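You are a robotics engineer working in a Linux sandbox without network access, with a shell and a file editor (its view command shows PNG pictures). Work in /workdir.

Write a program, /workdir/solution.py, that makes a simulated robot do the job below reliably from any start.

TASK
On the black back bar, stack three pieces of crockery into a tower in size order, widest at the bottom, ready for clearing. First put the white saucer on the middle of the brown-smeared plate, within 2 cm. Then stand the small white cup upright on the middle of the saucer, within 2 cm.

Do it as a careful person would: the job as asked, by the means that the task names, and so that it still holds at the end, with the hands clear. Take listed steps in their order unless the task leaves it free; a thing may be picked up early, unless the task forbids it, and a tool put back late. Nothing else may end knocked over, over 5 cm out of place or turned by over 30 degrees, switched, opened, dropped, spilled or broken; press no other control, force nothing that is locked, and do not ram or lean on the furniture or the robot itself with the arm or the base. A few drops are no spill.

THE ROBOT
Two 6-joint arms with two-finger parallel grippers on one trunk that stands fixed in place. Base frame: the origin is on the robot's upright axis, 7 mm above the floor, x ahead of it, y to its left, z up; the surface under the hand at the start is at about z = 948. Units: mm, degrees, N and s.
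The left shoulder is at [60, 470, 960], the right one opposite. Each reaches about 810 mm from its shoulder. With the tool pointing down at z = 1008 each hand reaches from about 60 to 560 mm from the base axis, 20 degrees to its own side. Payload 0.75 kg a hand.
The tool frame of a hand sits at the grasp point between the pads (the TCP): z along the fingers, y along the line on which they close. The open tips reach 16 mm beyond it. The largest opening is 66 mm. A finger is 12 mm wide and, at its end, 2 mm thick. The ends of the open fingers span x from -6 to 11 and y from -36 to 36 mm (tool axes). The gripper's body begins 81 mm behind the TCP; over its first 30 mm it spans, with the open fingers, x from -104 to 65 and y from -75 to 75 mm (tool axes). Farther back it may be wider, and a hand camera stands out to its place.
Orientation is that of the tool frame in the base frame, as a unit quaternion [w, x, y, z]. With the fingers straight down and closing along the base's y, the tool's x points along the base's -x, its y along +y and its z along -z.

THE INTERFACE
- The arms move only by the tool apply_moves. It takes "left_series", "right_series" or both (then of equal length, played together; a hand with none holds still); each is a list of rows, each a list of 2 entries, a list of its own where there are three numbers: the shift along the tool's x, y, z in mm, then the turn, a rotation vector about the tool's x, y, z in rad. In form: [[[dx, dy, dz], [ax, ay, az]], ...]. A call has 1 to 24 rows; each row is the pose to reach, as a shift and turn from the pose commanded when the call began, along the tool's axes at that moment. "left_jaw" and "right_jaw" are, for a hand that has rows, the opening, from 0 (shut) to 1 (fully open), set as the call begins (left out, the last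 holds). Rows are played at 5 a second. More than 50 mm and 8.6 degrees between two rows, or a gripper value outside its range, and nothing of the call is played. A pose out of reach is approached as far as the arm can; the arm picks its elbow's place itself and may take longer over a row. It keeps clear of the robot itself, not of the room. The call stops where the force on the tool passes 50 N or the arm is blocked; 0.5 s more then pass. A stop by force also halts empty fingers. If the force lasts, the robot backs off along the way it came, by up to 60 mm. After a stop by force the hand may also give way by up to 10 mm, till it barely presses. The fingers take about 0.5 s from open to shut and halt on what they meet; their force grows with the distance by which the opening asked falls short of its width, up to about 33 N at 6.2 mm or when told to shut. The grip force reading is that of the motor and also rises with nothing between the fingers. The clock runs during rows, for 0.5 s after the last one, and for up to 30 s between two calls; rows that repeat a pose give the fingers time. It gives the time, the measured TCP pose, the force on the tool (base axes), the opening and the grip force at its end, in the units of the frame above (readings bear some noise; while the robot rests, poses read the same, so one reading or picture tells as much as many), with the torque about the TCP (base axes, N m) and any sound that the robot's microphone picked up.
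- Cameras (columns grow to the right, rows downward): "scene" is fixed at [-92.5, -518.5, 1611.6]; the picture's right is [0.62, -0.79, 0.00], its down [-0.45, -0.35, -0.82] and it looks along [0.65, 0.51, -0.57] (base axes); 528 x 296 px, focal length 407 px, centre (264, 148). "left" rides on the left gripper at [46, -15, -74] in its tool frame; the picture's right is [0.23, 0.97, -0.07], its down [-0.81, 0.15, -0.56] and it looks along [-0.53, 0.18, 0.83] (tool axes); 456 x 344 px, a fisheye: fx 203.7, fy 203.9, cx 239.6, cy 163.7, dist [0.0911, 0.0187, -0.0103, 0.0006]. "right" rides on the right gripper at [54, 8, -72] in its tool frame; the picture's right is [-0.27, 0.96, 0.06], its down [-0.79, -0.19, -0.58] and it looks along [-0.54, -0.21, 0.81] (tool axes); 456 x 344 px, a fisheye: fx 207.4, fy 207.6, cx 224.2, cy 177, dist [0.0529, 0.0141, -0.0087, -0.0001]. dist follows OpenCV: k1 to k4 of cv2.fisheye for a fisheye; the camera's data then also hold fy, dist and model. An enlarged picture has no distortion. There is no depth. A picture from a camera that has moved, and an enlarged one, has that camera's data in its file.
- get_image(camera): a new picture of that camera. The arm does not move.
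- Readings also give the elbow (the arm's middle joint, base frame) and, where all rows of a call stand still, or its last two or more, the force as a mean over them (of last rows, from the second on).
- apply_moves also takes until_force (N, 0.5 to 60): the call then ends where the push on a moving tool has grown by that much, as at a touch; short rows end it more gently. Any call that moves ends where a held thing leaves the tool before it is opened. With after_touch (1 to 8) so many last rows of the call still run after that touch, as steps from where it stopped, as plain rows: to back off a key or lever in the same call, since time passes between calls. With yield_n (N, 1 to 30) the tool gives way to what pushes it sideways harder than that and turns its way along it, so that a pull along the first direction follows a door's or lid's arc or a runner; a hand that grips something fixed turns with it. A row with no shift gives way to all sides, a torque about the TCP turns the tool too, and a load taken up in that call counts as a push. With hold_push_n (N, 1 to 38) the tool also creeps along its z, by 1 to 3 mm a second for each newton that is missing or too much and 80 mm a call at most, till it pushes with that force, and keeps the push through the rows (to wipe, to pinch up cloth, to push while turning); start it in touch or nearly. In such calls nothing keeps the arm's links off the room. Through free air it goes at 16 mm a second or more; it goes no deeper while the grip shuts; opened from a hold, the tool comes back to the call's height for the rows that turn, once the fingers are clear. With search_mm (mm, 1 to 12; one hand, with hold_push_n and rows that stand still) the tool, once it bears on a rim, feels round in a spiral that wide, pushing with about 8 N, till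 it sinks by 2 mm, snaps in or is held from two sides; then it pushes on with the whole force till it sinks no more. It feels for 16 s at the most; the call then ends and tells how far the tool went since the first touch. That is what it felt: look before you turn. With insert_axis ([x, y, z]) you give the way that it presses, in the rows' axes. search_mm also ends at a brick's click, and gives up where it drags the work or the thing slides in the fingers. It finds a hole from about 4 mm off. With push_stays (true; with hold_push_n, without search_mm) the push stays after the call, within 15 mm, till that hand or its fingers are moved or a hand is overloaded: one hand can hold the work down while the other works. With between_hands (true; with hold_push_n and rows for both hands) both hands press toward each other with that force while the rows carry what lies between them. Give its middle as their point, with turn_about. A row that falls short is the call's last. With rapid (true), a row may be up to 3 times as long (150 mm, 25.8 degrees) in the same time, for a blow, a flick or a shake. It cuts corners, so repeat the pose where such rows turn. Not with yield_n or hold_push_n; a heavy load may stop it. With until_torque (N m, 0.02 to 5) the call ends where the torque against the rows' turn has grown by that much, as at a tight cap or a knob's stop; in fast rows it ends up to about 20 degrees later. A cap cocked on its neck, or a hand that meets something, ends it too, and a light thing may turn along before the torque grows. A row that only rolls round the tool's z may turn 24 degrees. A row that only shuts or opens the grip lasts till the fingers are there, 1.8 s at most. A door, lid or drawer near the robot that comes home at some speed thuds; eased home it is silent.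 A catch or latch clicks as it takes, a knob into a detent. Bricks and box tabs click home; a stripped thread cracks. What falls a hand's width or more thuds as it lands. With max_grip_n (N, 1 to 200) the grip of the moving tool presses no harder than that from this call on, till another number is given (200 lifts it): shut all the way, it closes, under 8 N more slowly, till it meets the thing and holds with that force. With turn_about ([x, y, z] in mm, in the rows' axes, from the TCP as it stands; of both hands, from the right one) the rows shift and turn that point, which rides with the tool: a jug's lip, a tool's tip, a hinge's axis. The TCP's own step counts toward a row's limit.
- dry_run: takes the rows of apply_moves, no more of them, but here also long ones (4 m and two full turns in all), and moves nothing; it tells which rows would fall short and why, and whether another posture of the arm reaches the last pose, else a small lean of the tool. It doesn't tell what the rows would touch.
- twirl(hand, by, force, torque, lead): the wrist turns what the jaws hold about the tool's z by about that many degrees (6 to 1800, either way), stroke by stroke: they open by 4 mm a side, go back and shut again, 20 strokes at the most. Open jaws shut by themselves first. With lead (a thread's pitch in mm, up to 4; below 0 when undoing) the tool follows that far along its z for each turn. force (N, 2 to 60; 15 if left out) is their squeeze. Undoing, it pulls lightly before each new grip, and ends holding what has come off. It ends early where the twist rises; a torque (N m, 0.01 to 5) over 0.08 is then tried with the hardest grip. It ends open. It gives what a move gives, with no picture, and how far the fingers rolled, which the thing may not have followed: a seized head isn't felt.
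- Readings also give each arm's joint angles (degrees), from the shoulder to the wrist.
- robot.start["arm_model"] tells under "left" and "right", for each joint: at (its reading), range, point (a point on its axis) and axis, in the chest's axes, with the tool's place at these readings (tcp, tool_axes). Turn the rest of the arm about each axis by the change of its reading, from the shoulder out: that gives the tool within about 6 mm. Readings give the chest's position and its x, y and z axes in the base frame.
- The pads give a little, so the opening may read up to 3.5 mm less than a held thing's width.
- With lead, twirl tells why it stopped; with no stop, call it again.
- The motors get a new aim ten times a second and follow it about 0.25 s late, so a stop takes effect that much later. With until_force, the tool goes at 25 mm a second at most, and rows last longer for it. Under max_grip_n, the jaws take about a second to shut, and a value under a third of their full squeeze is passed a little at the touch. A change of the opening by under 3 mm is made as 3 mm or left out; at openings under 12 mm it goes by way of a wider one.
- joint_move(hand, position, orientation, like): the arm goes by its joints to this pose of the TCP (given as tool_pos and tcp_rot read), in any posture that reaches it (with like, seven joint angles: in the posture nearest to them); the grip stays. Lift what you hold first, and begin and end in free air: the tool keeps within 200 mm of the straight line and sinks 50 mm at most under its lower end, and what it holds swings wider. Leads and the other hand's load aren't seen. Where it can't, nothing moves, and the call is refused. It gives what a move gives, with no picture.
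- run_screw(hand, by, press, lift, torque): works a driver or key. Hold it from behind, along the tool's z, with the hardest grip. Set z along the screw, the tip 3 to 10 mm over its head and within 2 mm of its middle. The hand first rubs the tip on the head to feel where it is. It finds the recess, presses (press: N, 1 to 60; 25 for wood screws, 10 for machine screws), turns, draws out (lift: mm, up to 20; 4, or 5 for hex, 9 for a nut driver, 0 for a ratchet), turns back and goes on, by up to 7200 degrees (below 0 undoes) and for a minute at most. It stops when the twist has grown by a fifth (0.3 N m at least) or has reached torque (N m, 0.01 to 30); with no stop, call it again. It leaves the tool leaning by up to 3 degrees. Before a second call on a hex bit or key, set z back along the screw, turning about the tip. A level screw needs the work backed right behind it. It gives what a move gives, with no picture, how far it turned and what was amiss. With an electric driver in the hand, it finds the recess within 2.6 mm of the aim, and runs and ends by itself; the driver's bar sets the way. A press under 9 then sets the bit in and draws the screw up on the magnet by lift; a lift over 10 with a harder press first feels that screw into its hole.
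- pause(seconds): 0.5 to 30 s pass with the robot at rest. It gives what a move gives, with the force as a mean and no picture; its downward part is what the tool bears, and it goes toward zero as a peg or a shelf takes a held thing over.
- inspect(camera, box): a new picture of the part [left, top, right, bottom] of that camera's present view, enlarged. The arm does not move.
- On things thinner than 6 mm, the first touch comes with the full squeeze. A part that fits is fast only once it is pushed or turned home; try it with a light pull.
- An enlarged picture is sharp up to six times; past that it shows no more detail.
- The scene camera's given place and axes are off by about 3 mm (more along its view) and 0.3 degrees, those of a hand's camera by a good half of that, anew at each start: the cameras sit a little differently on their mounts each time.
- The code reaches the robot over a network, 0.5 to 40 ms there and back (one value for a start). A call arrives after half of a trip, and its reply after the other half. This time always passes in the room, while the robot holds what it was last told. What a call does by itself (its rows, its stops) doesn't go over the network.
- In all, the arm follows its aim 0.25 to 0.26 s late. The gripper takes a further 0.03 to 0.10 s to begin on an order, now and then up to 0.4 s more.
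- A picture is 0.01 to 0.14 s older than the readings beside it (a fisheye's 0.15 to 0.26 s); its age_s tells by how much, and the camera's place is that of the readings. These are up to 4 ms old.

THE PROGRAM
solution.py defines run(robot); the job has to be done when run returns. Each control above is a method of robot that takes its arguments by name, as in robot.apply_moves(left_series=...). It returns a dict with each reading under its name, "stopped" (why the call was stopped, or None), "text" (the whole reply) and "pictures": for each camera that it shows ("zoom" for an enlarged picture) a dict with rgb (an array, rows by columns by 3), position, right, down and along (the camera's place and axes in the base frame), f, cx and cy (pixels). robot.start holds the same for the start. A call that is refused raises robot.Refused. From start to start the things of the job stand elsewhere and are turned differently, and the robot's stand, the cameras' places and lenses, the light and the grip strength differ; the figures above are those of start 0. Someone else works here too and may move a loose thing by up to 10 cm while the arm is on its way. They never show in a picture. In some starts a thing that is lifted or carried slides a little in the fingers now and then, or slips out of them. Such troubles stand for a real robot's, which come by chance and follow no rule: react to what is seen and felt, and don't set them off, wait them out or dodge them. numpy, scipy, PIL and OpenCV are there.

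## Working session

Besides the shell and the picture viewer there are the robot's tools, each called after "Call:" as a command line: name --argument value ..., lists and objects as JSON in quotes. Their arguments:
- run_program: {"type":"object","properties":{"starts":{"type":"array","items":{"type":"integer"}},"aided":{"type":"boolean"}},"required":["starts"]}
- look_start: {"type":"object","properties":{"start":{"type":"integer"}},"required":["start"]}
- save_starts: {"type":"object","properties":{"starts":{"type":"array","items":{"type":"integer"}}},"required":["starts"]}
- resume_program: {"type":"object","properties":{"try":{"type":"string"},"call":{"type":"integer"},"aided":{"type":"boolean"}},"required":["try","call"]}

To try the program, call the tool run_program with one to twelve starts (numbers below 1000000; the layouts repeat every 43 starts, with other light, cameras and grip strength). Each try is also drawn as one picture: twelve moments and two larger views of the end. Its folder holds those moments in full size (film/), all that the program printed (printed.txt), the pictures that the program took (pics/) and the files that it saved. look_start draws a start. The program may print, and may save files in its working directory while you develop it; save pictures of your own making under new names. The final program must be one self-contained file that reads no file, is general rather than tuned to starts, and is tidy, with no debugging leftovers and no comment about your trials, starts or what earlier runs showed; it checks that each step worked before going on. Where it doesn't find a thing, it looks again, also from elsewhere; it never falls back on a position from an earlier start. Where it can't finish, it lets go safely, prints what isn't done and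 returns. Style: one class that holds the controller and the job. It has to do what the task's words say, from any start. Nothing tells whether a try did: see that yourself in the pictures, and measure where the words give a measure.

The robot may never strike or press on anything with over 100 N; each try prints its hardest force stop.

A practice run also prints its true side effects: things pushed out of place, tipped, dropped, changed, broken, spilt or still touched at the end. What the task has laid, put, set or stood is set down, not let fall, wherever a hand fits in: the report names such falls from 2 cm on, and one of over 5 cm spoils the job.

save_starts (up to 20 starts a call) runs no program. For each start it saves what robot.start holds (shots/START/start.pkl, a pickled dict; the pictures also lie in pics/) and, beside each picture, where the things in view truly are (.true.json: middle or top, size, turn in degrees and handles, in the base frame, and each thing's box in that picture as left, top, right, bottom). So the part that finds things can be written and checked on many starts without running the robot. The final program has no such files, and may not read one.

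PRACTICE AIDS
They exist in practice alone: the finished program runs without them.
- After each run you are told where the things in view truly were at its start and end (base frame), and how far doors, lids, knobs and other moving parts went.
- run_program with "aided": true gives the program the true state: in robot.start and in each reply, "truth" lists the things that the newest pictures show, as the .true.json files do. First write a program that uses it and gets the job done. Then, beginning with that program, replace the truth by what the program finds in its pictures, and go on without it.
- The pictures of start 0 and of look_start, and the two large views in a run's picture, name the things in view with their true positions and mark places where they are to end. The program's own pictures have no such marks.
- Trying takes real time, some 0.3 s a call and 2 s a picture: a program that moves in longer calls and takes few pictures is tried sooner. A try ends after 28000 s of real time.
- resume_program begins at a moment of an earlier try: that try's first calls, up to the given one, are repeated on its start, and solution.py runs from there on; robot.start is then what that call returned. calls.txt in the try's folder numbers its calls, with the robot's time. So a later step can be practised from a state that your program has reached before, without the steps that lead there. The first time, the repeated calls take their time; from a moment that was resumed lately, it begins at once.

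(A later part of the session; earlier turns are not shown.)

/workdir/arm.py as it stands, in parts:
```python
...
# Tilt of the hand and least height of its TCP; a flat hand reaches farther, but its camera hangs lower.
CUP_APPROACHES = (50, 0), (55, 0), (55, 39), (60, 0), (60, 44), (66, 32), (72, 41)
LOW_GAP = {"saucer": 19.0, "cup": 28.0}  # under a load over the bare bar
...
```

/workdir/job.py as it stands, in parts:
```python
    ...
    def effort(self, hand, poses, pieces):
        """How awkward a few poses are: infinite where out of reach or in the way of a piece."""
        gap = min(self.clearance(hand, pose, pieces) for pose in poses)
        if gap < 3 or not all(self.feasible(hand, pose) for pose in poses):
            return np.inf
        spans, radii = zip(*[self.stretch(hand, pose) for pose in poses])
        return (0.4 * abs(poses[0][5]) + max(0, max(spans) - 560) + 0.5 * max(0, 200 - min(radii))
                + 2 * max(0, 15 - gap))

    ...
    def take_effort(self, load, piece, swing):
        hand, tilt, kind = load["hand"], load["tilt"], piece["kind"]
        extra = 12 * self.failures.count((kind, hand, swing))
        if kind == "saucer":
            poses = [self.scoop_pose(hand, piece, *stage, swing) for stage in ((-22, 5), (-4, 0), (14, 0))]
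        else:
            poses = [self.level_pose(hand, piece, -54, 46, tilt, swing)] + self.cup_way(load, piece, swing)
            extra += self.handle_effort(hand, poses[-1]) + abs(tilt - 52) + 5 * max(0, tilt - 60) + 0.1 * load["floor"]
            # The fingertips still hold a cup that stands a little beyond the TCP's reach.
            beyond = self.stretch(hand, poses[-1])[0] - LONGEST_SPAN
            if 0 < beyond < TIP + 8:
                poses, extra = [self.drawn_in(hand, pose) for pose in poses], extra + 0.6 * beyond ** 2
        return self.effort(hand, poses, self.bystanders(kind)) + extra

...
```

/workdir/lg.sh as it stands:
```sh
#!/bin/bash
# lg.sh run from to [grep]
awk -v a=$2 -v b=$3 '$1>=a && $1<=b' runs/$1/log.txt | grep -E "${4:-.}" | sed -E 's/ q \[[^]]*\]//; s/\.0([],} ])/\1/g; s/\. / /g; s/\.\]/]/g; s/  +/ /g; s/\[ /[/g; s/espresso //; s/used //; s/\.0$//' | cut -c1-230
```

Call:
resume_program --try "041_start12907" --call 80 --aided true

```text
start 12907: the program ran to its end; ended at 158 s after 59 calls; force stops 0; side effects: none; picture: runs/042_start12907/film.png
truly, at the start (base frame, mm): saucer middle [421.0, 137.0, 926.0], turned 24.0 degrees; used plate top [523.0, -139.0, 927.0], turned 55.0 degrees; espresso cup middle [712.0, -130.0, 947.0], turned 6.0 degrees; used plate middle [523.0, -139.0, 927.0], turned -125.0 degrees; roll drawer middle [437.0, 237.0, 781.0], slid to 61.1 (shut 0.0, open 362.0)
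truly, at the end (base frame, mm): saucer middle [529.0, -135.0, 933.0], turned -7.0 degrees; used plate top [524.0, -139.0, 927.0], turned 54.0 degrees; espresso cup middle [535.0, -129.0, 961.0], turned 6.0 degrees; roll drawer middle [437.0, 237.0, 781.0], slid to 61.1 (shut 0.0, open 362.0)
truly, parts that move: roll drawer slides from 0 (shut) to 362 (open) mm: 61.1 at the start, 61.1 to 61.1 on the way, 61.1 at the end
```

```bash
cd /workdir && r=$(ls runs | tail -1); echo $r; ./lg.sh $r 0 24 . ; ./lg.sh $r 25 200 'PRINT|SURVEY|touch|jaws|SLID|TRUE (saucer|plate)'
```

```text
042_start12907
0 TRUE saucer [529, -135, 933] 0 -7
0 TRUE cup [703, -37, 947] 0 6
6 SURVEY level 914.4 scale 0.982 handle 5 {'plate': [518, -141, 914], 'cup': [686, -42, 914], 'saucer': [523, -137, 921]} {'saucer': [5, 4, 7]}
6 PLAN cup {'hand': 'right', 'tilt': 60, 'floor': 44, 'swing': 0, 'effort': 63.95604467822277}
7 TRUE plate [524, -139, 927] 0 -126
7 mv r [597 -103 1048 46 -0 0] e [0.2 -1.2 -9.7] F [-20 -15 -6] w 66
8 mv r [597 -103 1048 46 -0 0] e [-0 0.4 -1.9] F [-1 0 -10] w 66
9 track cup [686.7 -40.1 914.6] skew [0 0.9 5.7] sup 0.97
10 mv r [626 -82 1000 53 -0 0] e [-0.9 -1.6 -9.4] F [-6 -6 3] w 66
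11 mv r [626 -82 1000 53 -0 0] e [1.9 0.3 1.2] F [-1 -2 -9] w 66
12 track cup [682.6 -31.3 914.4] skew [-0 1.2 5.8] sup 1
13 mv r [638 -63 965 57 -0 0] e [1.3 -0.2 -2.2] F [-3 -3 4] w 66
14 closely sup 0.86
14 track close cup [678.7 -28.5 915 ] [0 0]
15 mv r [647 -51 960 60 -0 0] e [-2.4 0.1 -4.7] F [-20 -13 0] w 66
16 mv r [647 -51 960 60 -0 0] e [0.7 0 -1.2] F [-10 -8 2] w 66
17 mv r [670 -35 960 60 -0 0] e [-1.4 -1 -6.9] F [-26 -19 -2] w 66
18 mv r [678 -29 960 60 -0 0] e [-1.7 -1.2 -6.8] F [-29 -21 -2] w 66
19 TRUE cup [704, -39, 947] 0 5
19 jaws 0 56.2
20 TRUE cup [702, -39, 956] 2 6
20 mv r [677 -30 981 59 -0 0] e [-0.5 -2.3 -18.4] F [-15 -10 -4] w 56.2
21 TRUE cup [703, -39, 970] 1 6
21 mv r [677 -30 981 59 -0 0] e [0.5 -2.7 -4.9] F [8 8 -6] w 56.2
22 TRUE cup [706, -36, 983] 1 6
22 mv r [677 -30 981 59 -0 0] e [3 -0.3 7.4] F [30 21 -1] w 56.2
23 hold [29.2 -0.5 23.5] [-0.87 -0 -0.49] 0.92 
24 TRUE cup [664, -61, 998] 3 5
24 mv r [635 -55 998 61 -0 0] e [1.5 2.2 4.8] F [25 17 -2] w 56.2
51 touch 14.8
52 jaws 66 66
59 SURVEY level 915.6 scale 0.984 handle 7 {'plate': [518, -140, 916], 'saucer': [523, -135, 923], 'cup': [518, -133, 930]} {'saucer': [5, 4, 7], 'cup': [1, 7, 14]}
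```

```bash
cd /workdir && sed -i 's/+ 2 \* max(0, 15 - gap))/+ 4 * max(0, 15 - gap))/' job.py && sed -i 's/(55, 39), (60, 0)/(55, 41), (60, 0)/' arm.py && python3 t47.py && cat vis.py arm.py job.py dbg.py > solution.py && awk 'length>120' vis.py arm.py job.py
```

```text
5 [(1, ('l', 60, '', 0, 27), ('l', 55, 41, 0, 27))] 0.4
7 [(1, ('r', 50, '', 0, 28), ('r', 55, 41, 0, 33))] 0.4
11 [(1, ('r', 50, '', 0, 9), ('r', 55, 41, 0, 14))] 0.9
13 [(0, ('r', 65, '', 0, 11), ('l', 65, 0, 0, 12))] 0.8
22 [(2, ('r', 60, '', 0, 25), ('r', 60, 44, 0, 23))] 0.8
26 [(2, ('r', 60, '', 0, 38), ('r', 60, 44, 0, 38))] 0.4
107 [(1, ('r', 60, '', 0, 67), ('r', 60, 44, 0, 86))] 0.8
```

```bash
cd /workdir && sed -i 's/extra + 0.6 \* beyond \*\* 2/extra + 0.3 * beyond ** 2/' job.py && python3 t47.py && cat vis.py arm.py job.py dbg.py > solution.py
```

```text
5 [(1, ('l', 60, '', 0, 27), ('l', 55, 41, 0, 27))] 0.4
7 [(1, ('r', 50, '', 0, 28), ('r', 55, 41, 0, 33))] 0.4
11 [(1, ('r', 50, '', 0, 9), ('r', 55, 41, 0, 14))] 0.9
13 [(0, ('r', 65, '', 0, 11), ('l', 65, 0, 0, 12))] 0.9
22 [(2, ('r', 60, '', 0, 25), ('r', 60, 44, 0, 23))] 0.9
26 [(2, ('r', 60, '', 0, 38), ('r', 60, 44, 0, 38))] 0.4
107 [(1, ('r', 60, '', 0, 67), ('r', 60, 44, 0, 86))] 0.8
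```

Call:
run_program --starts '[17205,17207,17211,17213,17239,17209,17230,17222,17226,17200,17228,17237]'

```text
start 17205: the program ran to its end; ended at 138 s after 93 calls; force stops 0; side effects: none; picture: runs/043_start17205/film.png
truly, at the start (base frame, mm): saucer middle [638.0, 564.0, 963.0], turned 77.0 degrees; used plate top [602.0, 289.0, 964.0], turned 72.0 degrees; espresso cup middle [706.0, 123.0, 984.0], turned -13.0 degrees
truly, at the end (base frame, mm): saucer middle [607.0, 286.0, 970.0], turned 51.0 degrees; used plate top [603.0, 289.0, 964.0], turned 72.0 degrees; espresso cup middle [793.0, 161.0, 984.0], turned -13.0 degrees
truly, parts that move: roll drawer slides from 0 (shut) to 376 (open) mm: 63.3 at the start, 63.3 to 63.3 on the way, 63.3 at the end
Looking again: the cup is not where it was.
Looking again: no hand can bring the cup to the plate.
Looking again: no hand can bring the cup to the plate.
Not done: the cup is not seen on the middle of the saucer.

start 17207: the program ran to its end; ended at 138 s after 119 calls; force stops 0; side effects: none; picture: runs/043_start17207/film.png
truly, at the start (base frame, mm): saucer middle [421.0, 137.0, 926.0], turned 24.0 degrees; used plate top [523.0, -139.0, 927.0], turned 55.0 degrees; espresso cup middle [712.0, -130.0, 947.0], turned 6.0 degrees; used plate middle [523.0, -139.0, 927.0], turned -125.0 degrees; roll drawer middle [437.0, 237.0, 781.0], slid to 61.1 (shut 0.0, open 362.0)
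truly, at the end (base frame, mm): saucer middle [520.0, -135.0, 933.0], turned -10.0 degrees; used plate top [523.0, -139.0, 927.0], turned 55.0 degrees; espresso cup middle [527.0, -131.0, 961.0], turned 15.0 degrees; spare till roll middle [422.0, 493.0, 767.0], turned 4.0 degrees; spare till roll middle [428.0, 411.0, 767.0], turned 4.0 degrees; spare till roll middle [434.0, 329.0, 767.0], turned 4.0 degrees
truly, parts that move: roll drawer slides from 0 (shut) to 362 (open) mm: 61.1 at the start, 61.1 to 61.1 on the way, 61.1 at the end

start 17211: the program ran to its end; ended at 200 s after 162 calls; force stops 0; side effects: none; picture: runs/043_start17211/film.png
truly, at the start (base frame, mm): saucer middle [501.0, 322.0, 882.0], turned 35.0 degrees; used plate top [414.0, 17.0, 883.0], turned 168.0 degrees; espresso cup middle [585.0, 17.0, 902.0], turned 2.0 degrees; used plate middle [414.0, 17.0, 883.0], turned -12.0 degrees; roll drawer middle [388.0, 173.0, 745.0], slid to 27.0 (shut 0.0, open 342.0)
truly, at the end (base frame, mm): saucer middle [416.0, 5.0, 889.0], turned -4.0 degrees; used plate top [413.0, 18.0, 883.0], turned 168.0 degrees; espresso cup middle [422.0, 10.0, 915.0], turned 11.0 degrees; chicken pie middle [379.0, 834.0, 900.0], turned 2.0 degrees
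truly, parts that move: roll drawer slides from 0 (shut) to 342 (open) mm: 27 at the start, 27 to 27 on the way, 27 at the end
Looking again: the saucer slid in the fingers and was put down for a new grip.

start 17213: the program ran to its end; ended at 191 s after 151 calls; force stops 1, the hardest at 59 N; side effects: none; picture: runs/043_start17213/film.png
truly, at the start (base frame, mm): saucer middle [293.0, 129.0, 853.0], turned -130.0 degrees; used plate top [324.0, -109.0, 854.0], turned -8.0 degrees; espresso cup middle [497.0, -187.0, 872.0], turned 17.0 degrees; used plate middle [324.0, -109.0, 854.0], turned 172.0 degrees; roll drawer middle [375.0, 55.0, 720.0], slid to 0.0 (shut 0.0, open 331.0); sponge middle [649.0, 143.0, 862.0]
truly, at the end (base frame, mm): saucer middle [321.0, -107.0, 859.0], turned -141.0 degrees; used plate top [323.0, -109.0, 854.0], turned -7.0 degrees; espresso cup middle [324.0, -103.0, 884.0], turned 41.0 degrees; chicken pie middle [378.0, 690.0, 870.0], turned -5.0 degrees; pie plate middle [378.0, 690.0, 854.0], turned -5.0 degrees
truly, parts that move: roll drawer slides from 0 (shut) to 331 (open) mm: 0 at the start, 0 to 0 on the way, 0 at the end
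Looking again: the left hand was stopped.
Looking again: the cup has been moved.

start 17239: the program ran to its end; ended at 142 s after 117 calls; force stops 0; side effects: none; picture: runs/043_start17239/film.png
truly, at the start (base frame, mm): saucer middle [578.0, 157.0, 867.0], turned 4.0 degrees; used plate top [590.0, -72.0, 868.0], turned 32.0 degrees; espresso cup middle [624.0, -309.0, 886.0], turned -15.0 degrees; chicken pie middle [526.0, 588.0, 885.0], turned -44.0 degrees; pie plate middle [526.0, 588.0, 868.0], turned -44.0 degrees; used plate middle [590.0, -72.0, 868.0], turned -148.0 degrees; roll drawer middle [480.0, -58.0, 732.0], slid to 0.0 (shut 0.0, open 336.0); card drawer middle [584.0, 891.0, 732.0], slid to 0.0 (shut 0.0, open 336.0)
truly, at the end (base frame, mm): saucer middle [593.0, -75.0, 874.0], turned -10.0 degrees; used plate top [589.0, -71.0, 868.0], turned 31.0 degrees; espresso cup middle [600.0, -71.0, 899.0], turned 9.0 degrees
truly, parts that move: roll drawer slides from 0 (shut) to 336 (open) mm: 0 at the start, 0 to 0 on the way, 0 at the end; card drawer slides from 0 (shut) to 336 (open) mm: 0 at the start, 0 to 0 on the way, 0 at the end

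start 17209: the program ran to its end; ended at 160 s after 135 calls; force stops 0; side effects: none; picture: runs/043_start17209/film.png
truly, at the start (base frame, mm): saucer middle [384.0, 420.0, 884.0], turned -22.0 degrees; used plate top [443.0, 208.0, 885.0], turned -164.0 degrees; espresso cup middle [437.0, -74.0, 904.0], turned 21.0 degrees; used plate middle [443.0, 208.0, 885.0], turned 16.0 degrees; roll drawer middle [399.0, 159.0, 747.0], slid to 0.0 (shut 0.0, open 342.0)
truly, at the end (base frame, mm): saucer middle [443.0, 206.0, 891.0], turned -9.0 degrees; used plate top [443.0, 207.0, 885.0], turned -164.0 degrees; espresso cup middle [450.0, 205.0, 917.0], turned 36.0 degrees; used plate middle [443.0, 207.0, 885.0], turned 16.0 degrees; chicken pie middle [333.0, 809.0, 903.0], turned -11.0 degrees; pie plate middle [333.0, 809.0, 885.0], turned -11.0 degrees; sausage roll middle [595.0, 650.0, 898.0], turned 12.0 degrees; sponge middle [642.0, 510.0, 894.0]
truly, parts that move: roll drawer slides from 0 (shut) to 342 (open) mm: 0 at the start, 0 to 0 on the way, 0 at the end
Looking again: the cup has been moved.

start 17230: the program ran to its end; ended at 260 s after 196 calls; force stops 0; side effects: none; picture: runs/043_start17230/film.png
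truly, at the start (base frame, mm): saucer middle [425.0, 126.0, 832.0], turned 16.0 degrees; used plate top [400.0, -54.0, 833.0], turned -24.0 degrees; espresso cup middle [553.0, -151.0, 851.0], turned -7.0 degrees; used plate middle [400.0, -54.0, 833.0], turned 156.0 degrees; roll drawer middle [395.0, -50.0, 701.0], slid to 39.0 (shut 0.0, open 327.0)
truly, at the end (base frame, mm): saucer middle [401.0, -64.0, 838.0], turned -13.0 degrees; used plate top [400.0, -54.0, 833.0], turned -24.0 degrees; espresso cup middle [408.0, -62.0, 863.0], turned 13.0 degrees
truly, parts that move: roll drawer slides from 0 (shut) to 327 (open) mm: 39 at the start, 39 to 39 on the way, 39 at the end
Looking again: the left hand lost its load.
Looking again: the saucer slid in the fingers and was put down for a new grip.

start 17222: the program ran to its end; ended at 208 s after 160 calls; force stops 0; side effects: none; picture: runs/043_start17222/film.png
truly, at the start (base frame, mm): saucer middle [579.0, 276.0, 949.0], turned 41.0 degrees; used plate top [546.0, 58.0, 950.0], turned 59.0 degrees; espresso cup middle [417.0, -184.0, 970.0], turned 7.0 degrees; used plate middle [546.0, 58.0, 950.0], turned -121.0 degrees
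truly, at the end (base frame, mm): saucer middle [555.0, 53.0, 956.0], turned 8.0 degrees; used plate top [546.0, 58.0, 950.0], turned 59.0 degrees; espresso cup middle [563.0, 57.0, 984.0], turned 23.0 degrees
truly, parts that move: roll drawer slides from 0 (shut) to 368 (open) mm: 0 at the start, 0 to 0 on the way, 0 at the end
Looking again: the saucer slid in the fingers and was put down for a new grip.

start 17226: the program ran to its end; ended at 144 s after 123 calls; force stops 0; side effects: none; picture: runs/043_start17226/film.png
truly, at the start (base frame, mm): saucer middle [510.0, 158.0, 960.0], turned -148.0 degrees; used plate top [680.0, -100.0, 961.0], turned -64.0 degrees; espresso cup middle [495.0, -334.0, 981.0], turned 13.0 degrees; chicken pie middle [597.0, 683.0, 980.0], turned -19.0 degrees; pie plate middle [597.0, 683.0, 961.0], turned -19.0 degrees; roll drawer middle [540.0, -36.0, 810.0], slid to 0.0 (shut 0.0, open 374.0); used plate middle [680.0, -100.0, 961.0], turned 116.0 degrees
truly, at the end (base frame, mm): saucer middle [684.0, -102.0, 967.0], turned -168.0 degrees; used plate top [680.0, -100.0, 961.0], turned -64.0 degrees; espresso cup middle [693.0, -100.0, 996.0], turned 25.0 degrees; chicken pie middle [597.0, 683.0, 980.0], turned -19.0 degrees; pie plate middle [597.0, 683.0, 961.0], turned -19.0 degrees
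truly, parts that move: roll drawer slides from 0 (shut) to 374 (open) mm: 0 at the start, 0 to 0 on the way, 0 at the end

start 17200: the program ran to its end; ended at 150 s after 130 calls; force stops 0; side effects: none; picture: runs/043_start17200/film.png
truly, at the start (base frame, mm): saucer middle [447.0, 145.0, 955.0], turned -34.0 degrees; used plate top [470.0, -234.0, 956.0], turned -35.0 degrees; espresso cup middle [696.0, -368.0, 976.0], turned 10.0 degrees; used plate middle [470.0, -234.0, 956.0], turned 145.0 degrees; chicken pie middle [420.0, 675.0, 975.0], turned 5.0 degrees; pie plate middle [420.0, 675.0, 956.0], turned 5.0 degrees; roll drawer middle [434.0, -49.0, 805.0], slid to 67.3 (shut 0.0, open 374.0)
truly, at the end (base frame, mm): saucer middle [475.0, -231.0, 962.0], turned -66.0 degrees; espresso cup middle [485.0, -227.0, 990.0], turned 31.0 degrees; chicken pie middle [420.0, 675.0, 975.0], turned 5.0 degrees; pie plate middle [420.0, 675.0, 956.0], turned 5.0 degrees; used plate middle [471.0, -233.0, 956.0], turned 145.0 degrees
truly, parts that move: roll drawer slides from 0 (shut) to 374 (open) mm: 67.3 at the start, 67.3 to 67.3 on the way, 67.3 at the end

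start 17228: the program ran to its end; ended at 140 s after 125 calls; force stops 0; side effects: none; picture: runs/043_start17228/film.png
truly, at the start (base frame, mm): saucer middle [396.0, 350.0, 961.0], turned -53.0 degrees; used plate top [660.0, 149.0, 961.0], turned -139.0 degrees; espresso cup middle [594.0, -30.0, 982.0], turned -14.0 degrees; used plate middle [660.0, 149.0, 962.0], turned 41.0 degrees; roll drawer middle [514.0, 342.0, 811.0], slid to 0.0 (shut 0.0, open 373.0)
truly, at the end (base frame, mm): saucer middle [664.0, 137.0, 968.0], turned -50.0 degrees; used plate top [660.0, 149.0, 961.0], turned -139.0 degrees; espresso cup middle [672.0, 138.0, 996.0], turned 0.0 degrees; roll drawer middle [514.0, 342.0, 811.0], slid to 0.0 (shut 0.0, open 373.0)
truly, parts that move: roll drawer slides from 0 (shut) to 373 (open) mm: 0 at the start, 0 to 0 on the way, 0 at the end

start 17237: the program ran to its end; ended at 155 s after 123 calls; force stops 0; side effects: none; picture: runs/043_start17237/film.png
truly, at the start (base frame, mm): saucer middle [478.0, 246.0, 837.0], turned -99.0 degrees; used plate top [413.0, 3.0, 837.0], turned -129.0 degrees; espresso cup middle [654.0, -73.0, 855.0], turned -3.0 degrees; used plate middle [413.0, 3.0, 837.0], turned 51.0 degrees; roll drawer middle [412.0, 143.0, 706.0], slid to 0.0 (shut 0.0, open 326.0)
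truly, at the end (base frame, mm): saucer middle [420.0, 0.0, 843.0], turned -120.0 degrees; used plate top [413.0, 4.0, 837.0], turned -129.0 degrees; espresso cup middle [426.0, 6.0, 868.0], turned 20.0 degrees
truly, parts that move: roll drawer slides from 0 (shut) to 326 (open) mm: 0 at the start, 0 to 0 on the way, 0 at the end
```

```bash
cd /workdir && ls && wc -l vis.py arm.py job.py dbg.py && cat lg.sh
```

```text
arm.py
arm_v2.py
arm_v3.py
arm_v4.py
arm_v6.py
base.py
dbg.py
dev.py
e1.py
e2.py
e3.py
e4.py
e5.py
ed.py
final.py
final_v1.py
final_v2.py
handles.pkl
hook.py
job.py
job_old.py
job_v2.py
job_v3.py
job_v4.py
job_v5.py
job_v6.py
lg.sh
mkhook.py
mont.py
mot.py
pics
pk.py
pn.py
rep.py
runs
sc.pkl
sh.py
shots
solution.py
start0
t1.py
t10.py
t11.py
t12.py
t13.py
t14.py
t15.py
t16.py
t17.py
t18.py
t19.py
t2.py
t20.py
t21.py
t22.py
t23.py
t24.py
t25.py
t26.py
t27.py
t28.py
t29.py
t3.py
t30.py
t31.npy
t31.py
t32.py
t33.py
t34.py
t35.py
t36.py
t37.py
t38.py
t39.py
t4.py
t40.py
t41.py
t42.py
t43.py
t44.py
t45.py
t46.py
t47.py
t48.py
t5.py
t6.py
t7.py
t8.py
t9.py
tab.py
vis.py
vis_v4.py
vis_v5.py
vis_v6.py
z1.pkl
z2.pkl
zooms.pkl
  340 vis.py
  249 arm.py
  690 job.py
   65 dbg.py
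 1344 total
#!/bin/bash
# lg.sh run from to [grep]
awk -v a=$2 -v b=$3 '$1>=a && $1<=b' runs/$1/log.txt | grep -E "${4:-.}" | sed -E 's/ q \[[^]]*\]//; s/\.0([],} ])/\1/g; s/\. / /g; s/\.\]/]/g; s/  +/ /g; s/\[ /[/g; s/espresso //; s/used //; s/\.0$//' | cut -c1-230
```

```bash
cd /workdir && cat job.py
```

```text
    def go(self, hand, pose, step, free=True, **options):
        """Move to a pose, and again if the hand falls short or, in free air, misses it; a stop is a setback."""
        for attempt in range(3):
            done = self.move(hand, pose, step / (1 + attempt), free=free, **options)
            if self.now["stopped"]:
                raise Setback(f"the {hand} hand " + ("lost its load" if self.slipped() else "was stopped"))
            if done and (not free or np.linalg.norm(self.tool(hand)[0] - self.target[hand][:3]) < 4.5):
                return
        if not done:
            raise Setback(f"the {hand} hand cannot reach its pose")

    def touch_down(self, hand, pose_for, highest, lowest):
        """Lower the hand in small steps till it is held up; gives the height of the touch."""
        lags = []
        for height in np.arange(highest, lowest - 0.1, -2.0):
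            self.go(hand, pose_for(height), 4, free=False)
            lags.append(self.tool(hand)[0][2] - self.target[hand][2])
            if len(lags) > 2 and lags[-1] > max(min(lags) + 2.4, 1.8) and all(np.diff(lags[-3:]) > [0.4, 1.2]):
                break
        return height + lags[-1]

    def parking(self, hand, choice):
        """A pose over the robot's own stand; choice 0 hides the least of the bar from the scene camera."""
        level = self.level or BAR_HEIGHT
        spots = [piece["foot"] for piece in self.where.values()]
        if len(spots) < 3:
            spots = [[x, y, level] for x in range(350, 751, 100) for y in range(-400, 501, 100)]
        sight = unit(np.array(spots, float) - self.eye)
        options = []
        for bearing in (0, 30, 60, 90):
            pose = self.pose_round(hand, bearing, 210, max(level + 190, 1130), 0)
            chain = self.posture(hand, pose[:3], self.axes(hand, pose))[1][1:] + [pose[:3]]
            arm = np.vstack([np.linspace(a, b, 8) for a, b in zip(chain, chain[1:])]
                            + [pose[:3] + HAND_OUTLINE @ self.axes(hand, pose).T]) - self.eye
            gap = np.linalg.norm(np.cross(sight[:, None], arm), axis=2).min(1)
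            options.append((np.clip(130 - gap, 0, 80).mean() + 0.002 * bearing, pose))
        return sorted(options, key=lambda option: option[0])[choice][1]

    def pose_round(self, hand, bearing, radius, height, tilt):
        """A pose so many degrees round the shoulder, from straight ahead toward the robot's middle."""
        angle = np.radians(-bearing if hand == "left" else bearing)
        return np.r_[self.shoulder[hand][:2] + radius * np.array([np.cos(angle), np.sin(angle)]), height, tilt, 0, 0]

    def park(self, hand, choice=0):
        """Draw a hand back along its fingers, lift it and swing it over the stand."""
        pose, here = self.parking(hand, choice), self.target[hand].copy()
        if self.level is not None and here[2] < self.level + 90:
            here[:3] -= 25 * self.axes(hand, here)[:, 2]
            self.move(hand, here, 6)
            self.move(hand, np.r_[here[:2], self.level + 130, min(here[3], 45), here[4:]], 12)
        if np.abs(pose - here).max() > 30:
            self.skew[hand] = np.eye(3)
            if not self.move(hand, pose, 35, opening=FULL_OPENING, arc=True):
                self.move(hand, pose, 15, arc=True)
        if hand in self.adrift:
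            self.take_command(hand, pose)

    # ---- seeing

    def picture(self, camera, box=None):
        """A new picture or an enlarged part of one; a hand's is set right like its reading, its fingers marked."""
        if box is None:
            pic = dict(self.robot.get_image(camera=camera)["pictures"][camera], camera=camera)
        else:
            pic = dict(self.robot.inspect(camera=camera, box=box)["pictures"]["zoom"], camera=camera)
        if camera == "scene":
            return pic
        position, axes = self.tool(camera)
        error = axes @ self.reading(camera)[1].T
        pic.update({name: error @ pic[name] for name in ("right", "down", "along")},
                   position=position + error @ (pic["position"] - position))
        finger = FINGER + [0, self.now[camera + "_grip_width"] / 2, 0]
        return hide(pic, [position + finger * [1, side, 1] @ axes.T for side in (1, -1)])

    def enlarged(self, pic, piece):
        """A close picture of a piece, with room for a cup's handle or for the tower on a plate."""
        radius, height = {"cup": (54, 35), "saucer": (64, 12), "plate": (50, 70)}[piece["kind"]]
        at = project(pic, np.vstack([surface(piece), circle(piece, radius, height)]))
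        margin, size = 0.06 * np.ptp(at, axis=0).max() + 4, np.array(np.shape(pic["rgb"])[1::-1])
        corner = np.clip(at.min(0) - margin, 0, size - 24)
        return self.picture(pic["camera"], [int(v) for v in (*corner, *np.clip(at.max(0) + margin, corner + 24, size))])

    def guess_level(self, pic):
        """First estimate of the bar's height and the crockery's scale, from how large a dish looks."""
        eye, slack = pic["position"][2], (12, 0.1, 0.1 if pic["camera"] == "scene" else 4, 0.05)

        def implied_scale(dish):
            ratio = dish["scale"] / (eye - dish["foot"][2])
            return ratio * (eye - FLOOR) / (1 + ratio * BAR_HEIGHT)

        def merit(dish):
            partners = [other["support"] for other in dishes
                        if other["kind"] != dish["kind"] and abs(implied_scale(other) - implied_scale(dish)) < 0.02]
            return 2 * dish["support"] + max(partners, default=0) + 0.1 * (dish["kind"] == "plate")

        dishes = [piece for scale in (0.88, 0.94, 1.0, 1.06) for kind in ("plate", "saucer")
                  for piece in search(pic, kind, BAR_HEIGHT * scale + FLOOR, scale, *WORK_AREA, slack, 3)
                  if abs(piece["scale"] - scale) < 0.09 and looks_right(pic, piece)]
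        for dish in sorted(dishes, key=merit, reverse=True)[:5]:
            zoom = self.enlarged(pic, dish)
            dish = fit_outline(zoom, dish, slack, 10)
            smeared = smear(zoom, dish) > 0.05
            if dish["support"] > 0.65 and looks_right(zoom, dish) and smeared == (dish["kind"] == "plate"):
                self.scale = implied_scale(dish)
                self.level = BAR_HEIGHT * self.scale + FLOOR
                self.gauged = pic["camera"] != "scene"
                return

    def gauge_level(self, hand, pic, dish):
        """Measure height and scale: the scene camera and a hand's camera see one dish from two heights."""
        position = self.tool(hand)[0]
        height = position[2] + (pic["position"] - position) @ dish["axis"]
        drop = (pic["position"] - dish["foot"]) @ dish["axis"] / dish["scale"]
        ratio = self.scale / (self.eye[2] - self.level)
        scale = ratio * (self.eye[2] - height) / (1 - ratio * drop)
        self.scale = scale + np.clip(0.5 * (self.scale - scale), -0.015, 0.015)
        level = self.eye[2] - self.scale / ratio
        for piece in self.where.values():
            piece["foot"] = self.eye + (piece["foot"] - self.eye) * (self.eye[2] - level) / (self.eye[2] - self.level)
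            piece["scale"] = self.scale
        self.level, self.gauged = level, True

    def spot(self, pic, kind):
        """Find a piece that stands on the bar and confirm it enlarged; None if it does not show."""
        area, slack = (WORK_AREA, SCENE_SLACK) if pic["camera"] == "scene" else ((pic["position"], 400), HAND_SLACK)
        for piece in search(pic, kind, self.level, self.scale, *area, slack, 24)[:4]:
            if 150 < piece["foot"][0] < 950:
                zoom = self.enlarged(pic, piece)
                piece = fit_outline(zoom, dict(piece, scale=self.scale), slack, 8)
                if piece["support"] > 0.55 and looks_right(zoom, piece):
                    return dict(piece, picture=zoom)
        return None

    def spot_tower(self, plate):
        """The pieces that stand on the plate."""
        zoom, tower = plate["picture"], {}
        saucer = find_rim(zoom, "saucer", plate, 39)
        cup = find_rim(zoom, "cup", saucer, 55)
        clear = hide(zoom, [surface(cup)]) if cup["support"] > 0.5 else zoom
        saucer = fit_outline(clear, saucer, (4, 1, 1.5, 1e-4), 4)
        if saucer["support"] - 3 * smear(clear, saucer) > 0.48:
            tower["saucer"] = saucer
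        cup = find_rim(zoom, "cup", tower.get("saucer", plate), 55)
        if cup["support"] > 0.5:
            tower["cup"] = cup
        return tower

    def spot_leaning(self, pic, plate):
        """A saucer that lies across the plate's rim, if one does."""
        saucer = find_rim(pic, "saucer", plate, 150)
        if saucer["support"] > 0.45:
            zoom = self.enlarged(pic, saucer)
            saucer = fit_outline(zoom, saucer, (8, 1, 5, 1e-4), 10)
            if saucer["support"] > 0.6 and looks_right(zoom, saucer):
                return {"saucer": saucer}
        return {}

    def viewpoints(self):
        """The cameras to look through, one after the other, with the arms placed for each."""
        for choice in range(4):
            for hand in HANDS:
                self.park(hand, choice)
            yield "scene"
        for hand in HANDS:
            self.park(hand)
        for hand in HANDS:
            for bearing, radius in ((0, 380), (25, 420), (50, 480)):
                pose = self.pose_round(hand, bearing, radius, (self.level or BAR_HEIGHT) + 210, 20)
                self.move(hand, pose, 35, arc=True)
                yield hand
            self.park(hand)

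    def survey(self):
        """Find the three pieces and see how far the tower has got."""
        found, tower = {}, {}
        for camera in self.viewpoints():
            pic = self.picture(camera)
            if not self.gauged and not found:
                self.guess_level(pic)
            if self.level is None:
                continue
            plate = self.spot(pic, "plate")
            stacked = self.spot_tower(plate) if plate else {}
            if plate:
                found.setdefault("plate", plate)
            for kind in sorted({"saucer", "cup"} - {*found, *stacked}):
                piece = self.spot(pic, kind)
                if piece and (kind == "cup" or not plate or apart(piece, plate) > 140 * self.scale):
                    found[kind] = piece
                elif plate and kind == "saucer":
                    stacked.update(self.spot_leaning(pic, plate))
            for kind, piece in stacked.items():
                tower[kind] = piece["foot"] - plate["foot"]
                found[kind] = dict(piece, foot=found["plate"]["foot"] + tower[kind],
                                   axis=piece["axis"] - plate["axis"] + UP)
            if len(found) == 3:
                break
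        self.stood += [piece["foot"] for piece in found.values()]
        self.tower = tower
        self.where = {kind: make_piece(kind, piece["foot"], self.scale, piece["axis"] if kind in tower else UP)
                      for kind, piece in found.items()}
        if "cup" in found and "cup" not in tower:
            self.handle = handle_bearing(found["cup"]["picture"], found["cup"], self.bystanders("cup"))

    def track(self, hand, piece, slack=HAND_SLACK, reach=18.0, least=0.5):
        """Find a piece again with a hand's camera; as it stands level, it also shows how the hand is turned."""
        kind = piece["kind"]
        if kind in self.tower:
            plate = make_piece("plate", piece["foot"] - self.tower[kind], self.scale)
            return dict(piece, foot=self.track(hand, plate, slack, reach, 0.35)["foot"] + self.tower[kind])
        pic = self.picture(hand)
        if self.load:
            pic = hide(pic, [surface(self.in_room(hand, self.load["hold"]))])
        guess = dict(piece, scale=self.scale)
        seen = fit_outline(pic, guess, slack, reach)
        if seen["support"] < 0.8:
            guesses = [moved(guess, turn(UP * angle) @ [reach, 0, 0]) for angle in np.radians(range(0, 360, 60))]
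            # A cup is tall enough to show against bright things behind the bar.
            rivals = [best_fit(pic, [guess] + guesses, slack)] if kind == "cup" else []
            rivals += [fit_outline(pic, other, slack, reach) for other in guesses]
            for rival in rivals + search(pic, kind, piece["foot"][2], self.scale, piece["foot"], 140, slack):
                if rival["support"] > seen["support"] + 0.1 and rival["strain"] < 3.5 and looks_right(pic, rival):
                    seen = rival
        if seen["support"] < least:
            raise Setback(f"the {kind} is not where it was")
        if kind == "saucer" and not self.gauged and seen["support"] > 0.7:
            self.gauge_level(hand, pic, seen)
        position, axes = self.tool(hand)
        hinges = np.array([axes[:, 2], unit(np.cross(UP, axes[:, 2]))])
        error = np.linalg.solve(np.cross(hinges, seen["axis"]).T[:2], -seen["axis"][:2]) @ hinges
        self.skew[hand] = self.skew[hand] @ turn(error @ axes)
        return make_piece(kind, moved(seen, 0, error, position)["foot"], self.scale)

    def look_closely(self, hand, piece):
        """Find a piece a last time from just before it, where other things may show behind it."""
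        side = unit(np.cross(UP, self.tool(hand)[1][:, 2]))
        guesses = [moved(piece, side * shift) for shift in (0, -4, 4, -8, 8, -12, 12)]
        seen = best_fit(self.picture(hand), guesses, CLOSE_SLACK)
        if seen["support"] < 0.42:
            raise Setback(f"the {piece['kind']} is not where it was")
        return seen if piece["kind"] in self.tower else dict(seen, axis=UP)

    # ---- poses of the job

    def pose_at(self, hand, piece, forward, height, tool_point, tool_up, swing):
        """The pose that lays a tool point forward of and above a piece's foot, along the tool's heading."""
        pose = np.r_[piece["foot"], 90.0, 0.0, swing]
        for _ in range(4):
            heading = self.axes(hand, pose)[:, 2] * [1, 1, 0]
            heading = unit(heading - UP * (heading @ piece["axis"]) / piece["axis"][2])
            pose = self.aim(hand, piece["foot"] + forward * heading + height * piece["axis"], piece["axis"],
                            np.array(tool_point, float), tool_up, swing)
        return pose

    def heading(self, hand, pose):
        x, y, _ = self.axes(hand, pose)[:, 2]
        return np.degrees(np.arctan2(y, x))

    @staticmethod
    def tool_up(hand, kind, tilt):
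        """Where 'up' lies in tool axes: a cup is held by its sides, a saucer from above and below."""
        side = [-1, 0] if kind == "cup" else [0, -1 if hand == "left" else 1]
        return np.r_[np.sin(np.radians(tilt)) * np.array(side), -np.cos(np.radians(tilt))]

    def scoop_pose(self, hand, saucer, under, height, swing, tilt=SCOOP_TILT, opening=SCOOP_OPENING):
        """The lower fingertip so far under a saucer's rim, and so high above its foot."""
        tip = [0, 0, TIP] - self.tool_up(hand, "saucer", 90) * (opening / 2 + 2)
        forward = under - RADIUS["saucer"] * self.scale
< truncated lines 270-405 >
...       poses = [self.carry_pose(load, stop, LOW_GAP[kind], between) for stop, between in stops[:-1]]
            gaps = [self.clearance(hand, pose, tall) if self.feasible(hand, pose) else 0.0 for pose in poses]
            gaps += [apart(stop, cup) - 110 * self.scale for stop, _ in stops[:-1] for cup in tall]
            options.append((min(gaps + [20.0]), stops))
        return max(options, key=lambda option: option[0])[1]

    # ---- steps of the job

    def close_in(self, hand, piece, viewpoints, opening):
        """Come down to a piece through viewpoints, finding it again at each."""
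        for number, pose_for in enumerate(viewpoints):
            self.go(hand, pose_for(piece), 12 if number else 30, opening=opening, arc=number == 0)
            if pose_for is viewpoints[-1]:
                return self.look_closely(hand, piece)
            expected, piece = piece, self.track(hand, piece, HAND_SLACK, 14 if number else 22)
            if apart(piece, expected) > (20 if number else 45) + 3 * len(self.failures):
                raise Setback(f"the {piece['kind']} has been moved")

    def holds(self):
        """Whether the fingers are kept apart by a load."""
        if self.load is None:
            return False
        hand, kind = self.load["hand"], self.load["hold"]["kind"]
        return self.now[hand + "_grip_width"] > (35 * self.scale if kind == "cup" else 1.2)

    def slipped(self):
        """Whether the last move ended because the load slipped out of the fingers."""
        return "left the tool" in (self.now.get("stopped") or "")

    def slides(self, hand, hold):
        """The ways in which a piece may have slid in the fingers."""
        pads = np.array([0, 0, TIP / 2])
        if hold["kind"] == "cup":
            return [moved(hold, [0, 0, out] - hold["axis"] * down, np.radians([0, pivot, 0]), pads)
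                    for out in (0, 8) for pivot in (0, 16, -16) for down in (0, 8, 16, 24)]
        hold = self.usual_hold(hand, "saucer", CARRY_TILT)
        return [moved(hold, [0, 0, out], np.radians([sag * np.sign(hold["axis"][1]), swing, 0]), pads)
                for swing in (0, 14, -14) for out in (0, 7) for sag in (0, 5, 10, 15, 20)]

    def barely_held(self, hold):
        """Whether a saucer sags in the fingers, or a cup hangs by its lip."""
        if hold["kind"] == "saucer":
            return hold["axis"][2] > -0.11
        return ([0, 0, TIP] - hold["foot"]) @ hold["axis"] > PROFILES["cup"][-1, 1] * self.scale - 5

    def check_hold(self):
        """Make sure that the load is still in the fingers and see how it lies there."""
        hand, hold = self.load["hand"], self.load["hold"]
        kind = hold["kind"]
        if not self.holds():
            raise Setback(f"the {kind} is not in the fingers")

        def in_fingers(piece):
            piece = self.in_tool(hand, piece)
            return np.linalg.norm(np.cross(piece["foot"] - [0, 0, TIP], piece["axis"])) < RADIUS[kind] * self.scale

        pic = self.picture(hand)
        seen = fit_outline(pic, self.in_room(hand, hold), STILL_SLACK, 1, True)
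        if seen["support"] < 0.75:
            guesses = [self.in_room(hand, guess) for guess in self.slides(hand, hold)]
            slid = best_fit(pic, guesses, HELD_SLACK[kind], in_fingers)
            seen = slid if slid["support"] > seen["support"] + 0.25 else seen
        if seen["support"] > 0.6:
            self.load["hold"] = self.in_tool(hand, seen)

    def take_saucer(self, plan):
        """Slide the lower finger under the saucer's rim, pinch the rim and lift."""
        hand, swing = plan["hand"], plan["swing"]
        saucer = self.close_in(hand, self.where["saucer"], [
            lambda piece: self.scoop_pose(hand, piece, -22, 105, swing),
            lambda piece: self.scoop_pose(hand, piece, -20, 55, swing),
            lambda piece: self.scoop_pose(hand, piece, -16, 16, swing)], SCOOP_OPENING)
        lowest = -10.0
        if "saucer" in self.tower:
            rim = circle(saucer, RADIUS["saucer"], 0)
            rim = rim[np.argmin(np.linalg.norm(rim - self.tool(hand)[0], axis=1))]
            rim += self.tower["saucer"] - saucer["foot"]
            lowest = max(0.0, ground("plate", rim, self.scale) - rim[2]) + self.tip_error
        touch = self.touch_down(hand, lambda height: self.scoop_pose(hand, saucer, -9 - height / 2, height, swing),
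                                max(10, lowest + 8), lowest)
        if "saucer" not in self.tower:
            self.tip_error = touch
        # The pad would catch on the bar, so the tip skims just above it.
        height = touch + 2.5
        for under in (-7, 0, 6, 12):
            self.go(hand, self.scoop_pose(hand, saucer, under, height, swing), 3, free=False)
            wanted = self.scoop_pose(hand, saucer, under, touch + 1.5, swing)
            height += 0.7 * np.clip(wanted[2] - self.tool(hand)[0][2], -2, 2)
        self.jaws(hand, 0, 5, max_grip_n=200)
        self.load = dict(plan)
        self.go(hand, self.carry_pose(self.load, saucer, 2, swing, 6, 58), 4, free=False)
        return saucer

    def take_cup(self, plan):
        """Grip the cup by its sides; after repeated setbacks, look at it from higher up."""
        hand, swing, tilt = plan["hand"], plan["swing"], plan["tilt"]
        steeper = 4 * np.clip(self.failures.count(self.attempt) - 1, 0, 3)
        cup = self.close_in(hand, self.where["cup"], [
            lambda piece: self.level_pose(hand, piece, 0, 30, tilt - steeper - 14, swing, 150),
            lambda piece: self.level_pose(hand, piece, 0, 30, tilt - steeper - 7, swing, 92),
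            lambda piece: self.level_pose(hand, piece, -54, 50, tilt - 3, swing)], FULL_OPENING)
        for number, pose in enumerate(self.cup_way(plan, cup, swing)):
            self.go(hand, pose, 4, free=number == 0)
        self.jaws(hand, 0, 6, max_grip_n=25)
        hold = self.in_tool(hand, cup)
        hold["foot"][1] = 0.0
        handle = 0.0 if self.handle is None else self.handle - self.heading(hand, self.target[hand])
        self.load = dict(plan, hold=hold, handle=handle)
        return cup

    def room_to_plate(self, piece):
        """How far a piece is from touching the plate, seen from above."""
        return apart(piece, self.where["plate"]) - (RADIUS["plate"] + RADIUS[piece["kind"]]) * self.scale

    def hover(self, place, gap=None, forward=0.0, tilt=CARRY_TILT, step=16.0):
        """Bring the load over a place, by default no higher than it needs to be, and answer a slide in the fingers."""
        load = self.load
        hand, kind = load["hand"], load["hold"]["kind"]
        if gap is None:
            gap = (LOW_GAP if self.room_to_plate(dict(place, kind=kind)) > 55 else HIGH_GAP)[kind]
        for _ in range(3):
            hold = load["hold"]
            self.go(hand, self.carry_pose(load, place, gap, load["swing"], forward, tilt), step)
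            load["over"] = place
            self.check_hold()
            if self.barely_held(load["hold"]) and self.room_to_plate(self.in_room(hand, load["hold"])) > 8:
                if kind == "saucer":
                    load["hold"] = hold
                    self.release_saucer(place, 0.0)
                else:
                    self.release_cup(place, 0.0)
                raise Setback(f"the {kind} slid in the fingers and was put down for a new grip")
            if np.linalg.norm(load["hold"]["foot"] - hold["foot"]) < 5:
                return

    def carry(self, place, swing=None):
        for stop, between in self.route(place, self.easiest_swing(place) if swing is None else swing):
            self.load["swing"] = between
            self.hover(stop)

    def carry_to_plate(self, plate):
        """Carry the load to the plate, following it if it has been moved; gives the plate as last seen."""
        load = self.load
        for _ in range(3):
            swing = self.easiest_swing(plate)
            self.carry(self.lookout(load, plate, swing), swing)
            expected, plate = plate, self.track(load["hand"], plate, CARRY_SLACK, 20, 0.33)
            self.where["plate"] = plate
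            pose = self.carry_pose(load, plate, 20, load["swing"])
            if np.linalg.norm(self.drawn_in(load["hand"], pose) - pose) > 10:
                raise Setback("the plate is out of this hand's reach")
            if apart(plate, expected) < 15:
                break
        return plate

    def release_saucer(self, place, seat):
        """Lower the saucer till its far side rests, then stand the lower finger up so that the rim slides off it."""
        load = self.load
        hand, swing = load["hand"], load["swing"]
        self.touch_down(hand, lambda gap: self.carry_pose(load, place, gap, swing, -2, 62), seat + 7, seat - 1)
        place = dict(place, foot=place["foot"] - self.tool(hand)[1][:, 0] * load["hold"]["foot"][0])
        self.jaws(hand, SCOOP_OPENING, 4)
        self.load = None
        rest = seat + np.clip(self.tip_error, -2, 4)

        def tip_at(under, height, tilt):
            return self.scoop_pose(hand, place, under, height, swing, tilt, RELEASE_OPENING)

        tilt = next((tilt for tilt in range(28, 52, 4) if self.feasible(hand, tip_at(1, rest, tilt))), 52)
        self.go(hand, self.scoop_pose(hand, place, 2, rest + 15, swing, max(tilt, 36)), 12, free=False)
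        self.go(hand, tip_at(1, rest + 11, tilt), 12, free=False, opening=RELEASE_OPENING)
        rest = self.touch_down(hand, lambda height: tip_at(1, height, tilt), rest + 7, rest - 3)
        self.go(hand, tip_at(0, rest + 3, tilt), 3, free=False)
        self.go(hand, tip_at(-18, rest + 11, tilt), 4, free=False)

    def release_cup(self, place, seat):
        """Lower the cup till it stands, open the fingers and draw them back."""
        load = self.load
        hand, swing = load["hand"], load["swing"]
        self.touch_down(hand, lambda gap: self.carry_pose(load, place, gap, swing), seat + 2, seat - 12)
        self.jaws(hand, FULL_OPENING)
        self.load = None
        position, axes = self.tool(hand)
        position += 8 * UP - 48 * unit(axes[:, 2] * [1, 1, 0])
        self.go(hand, np.r_[position, self.target[hand][3:]], 4, free=False)

    def set_down(self, place, seat):
        if self.load["hold"]["kind"] == "saucer":
            self.hover(place, seat + 14, -2, 62, 6)
            self.release_saucer(place, seat)
        else:
            self.hover(place, seat + 18, step=8)
            self.release_cup(place, seat)

    def bring(self, kind, aside=False):
        """Put a piece on the tower, or on a free spot if it is in the way or has to change hands."""
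        piece, place = self.where[kind], self.where["plate"]
        plan = None if aside else self.plan(piece, place)
        if plan is None:
            aside, place = True, self.free_spot(piece)
            plan = self.plan(piece, place)
        hand = plan["hand"]
        self.attempt = (kind, hand, plan["swing"])
        piece = self.take_saucer(plan) if kind == "saucer" else self.take_cup(plan)
        # The hand's readings and the scene camera disagree by about as much at the other pieces as at this one.
        offset = (piece["foot"] - self.where[kind]["foot"]) * [1, 1, 0]
        self.where = {name: moved(other, offset) for name, other in self.where.items()}
        seat = self.tower.pop(kind, np.zeros(3))[2]
        origin = make_piece(kind, piece["foot"] - seat * UP, self.scale)
        self.load.update(origin=origin, over=origin, seat=seat)
        self.hover(origin, forward=6 * (kind == "saucer"), step=6)
        place = make_piece(place["kind"], [*(place["foot"] + offset)[:2], origin["foot"][2]], self.scale)
        if aside:
            self.carry(place)
            self.set_down(place, 0.0)
            return
        place = self.carry_to_plate(place)
        if kind == "cup":
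            self.handle = self.load["handle"] + self.heading(hand, self.target[hand])
            place = moved(place, (self.tower["saucer"] + self.cup_balance()) * [1, 1, 0])
        self.carry(place, self.load["swing"])
        self.set_down(place, SEAT[kind] * self.scale)

    def cup_balance(self):
        """Where the cup's body stands on the saucer, so that with its handle it is about in the middle."""
        return np.zeros(3) if self.handle is None else turn(UP * np.radians(self.handle)) @ [-4.0, 0, 0]

    def let_go(self):
        """After a setback, put a piece that is still held back where it stood, or else down where it is."""
        load = self.load
        try:
            if self.holds() and not self.slipped():
                self.carry(load["origin"])
                self.set_down(load["origin"], load["seat"])
        except (Setback, self.robot.Refused):
            if self.holds() and not self.slipped():
                pose = self.target[load["hand"]].copy()
                lowest = surface(self.in_room(load["hand"], load["hold"]))[:, 2].min()
                pose[2] -= max(lowest - load["origin"]["foot"][2], 0)
                self.move(load["hand"], pose, 3, free=False, until_force=15)
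        if self.holds():
            self.jaws(load["hand"], FULL_OPENING if load["hold"]["kind"] == "cup" else SCOOP_OPENING)
        self.load = None

    def undone(self):
        """What the last survey leaves to do, in order."""
        saucer, cup = self.tower.get("saucer"), self.tower.get("cup")
        steps = []
        if saucer is None or np.linalg.norm(saucer[:2]) > (16 if cup is None else 18.5):
            steps.append("saucer")
        if saucer is None or cup is None or np.linalg.norm((cup - saucer - self.cup_balance())[:2]) > 11:
            steps.append("cup")
        return steps

    def advance(self, kind):
        """Do the next thing that is needed to get a piece into its place."""
        unseen = [name for name in ("plate", kind) if name not in self.where]
        if unseen:
            raise Setback("cannot see the " + " and the ".join(unseen))
        if kind == "saucer" and "cup" in self.tower:
            self.bring("cup", aside=True)
        else:
            self.bring(kind)

    def run(self):
        for hand in HANDS:
            self.take_command(hand, self.upright_pose(hand))
        idle_rounds = 0
        for rounds_left in range(ROUNDS, -1, -1):
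            self.attempt = None
            try:
                self.survey()
                if not self.undone() or not rounds_left or idle_rounds == 2:
                    break
                self.advance(self.undone()[0])
            except (Setback, self.robot.Refused) as setback:
                print(f"Looking again: {setback}.")
                self.failures.append(self.attempt)
                self.let_go()
            idle_rounds = 0 if self.attempt else idle_rounds + 1
        for kind in self.undone():
            print(f"Not done: the {kind} is not seen on the middle of the {'plate' if kind == 'saucer' else 'saucer'}.")


def run(robot):
    CrockeryStacker(robot).run()
```

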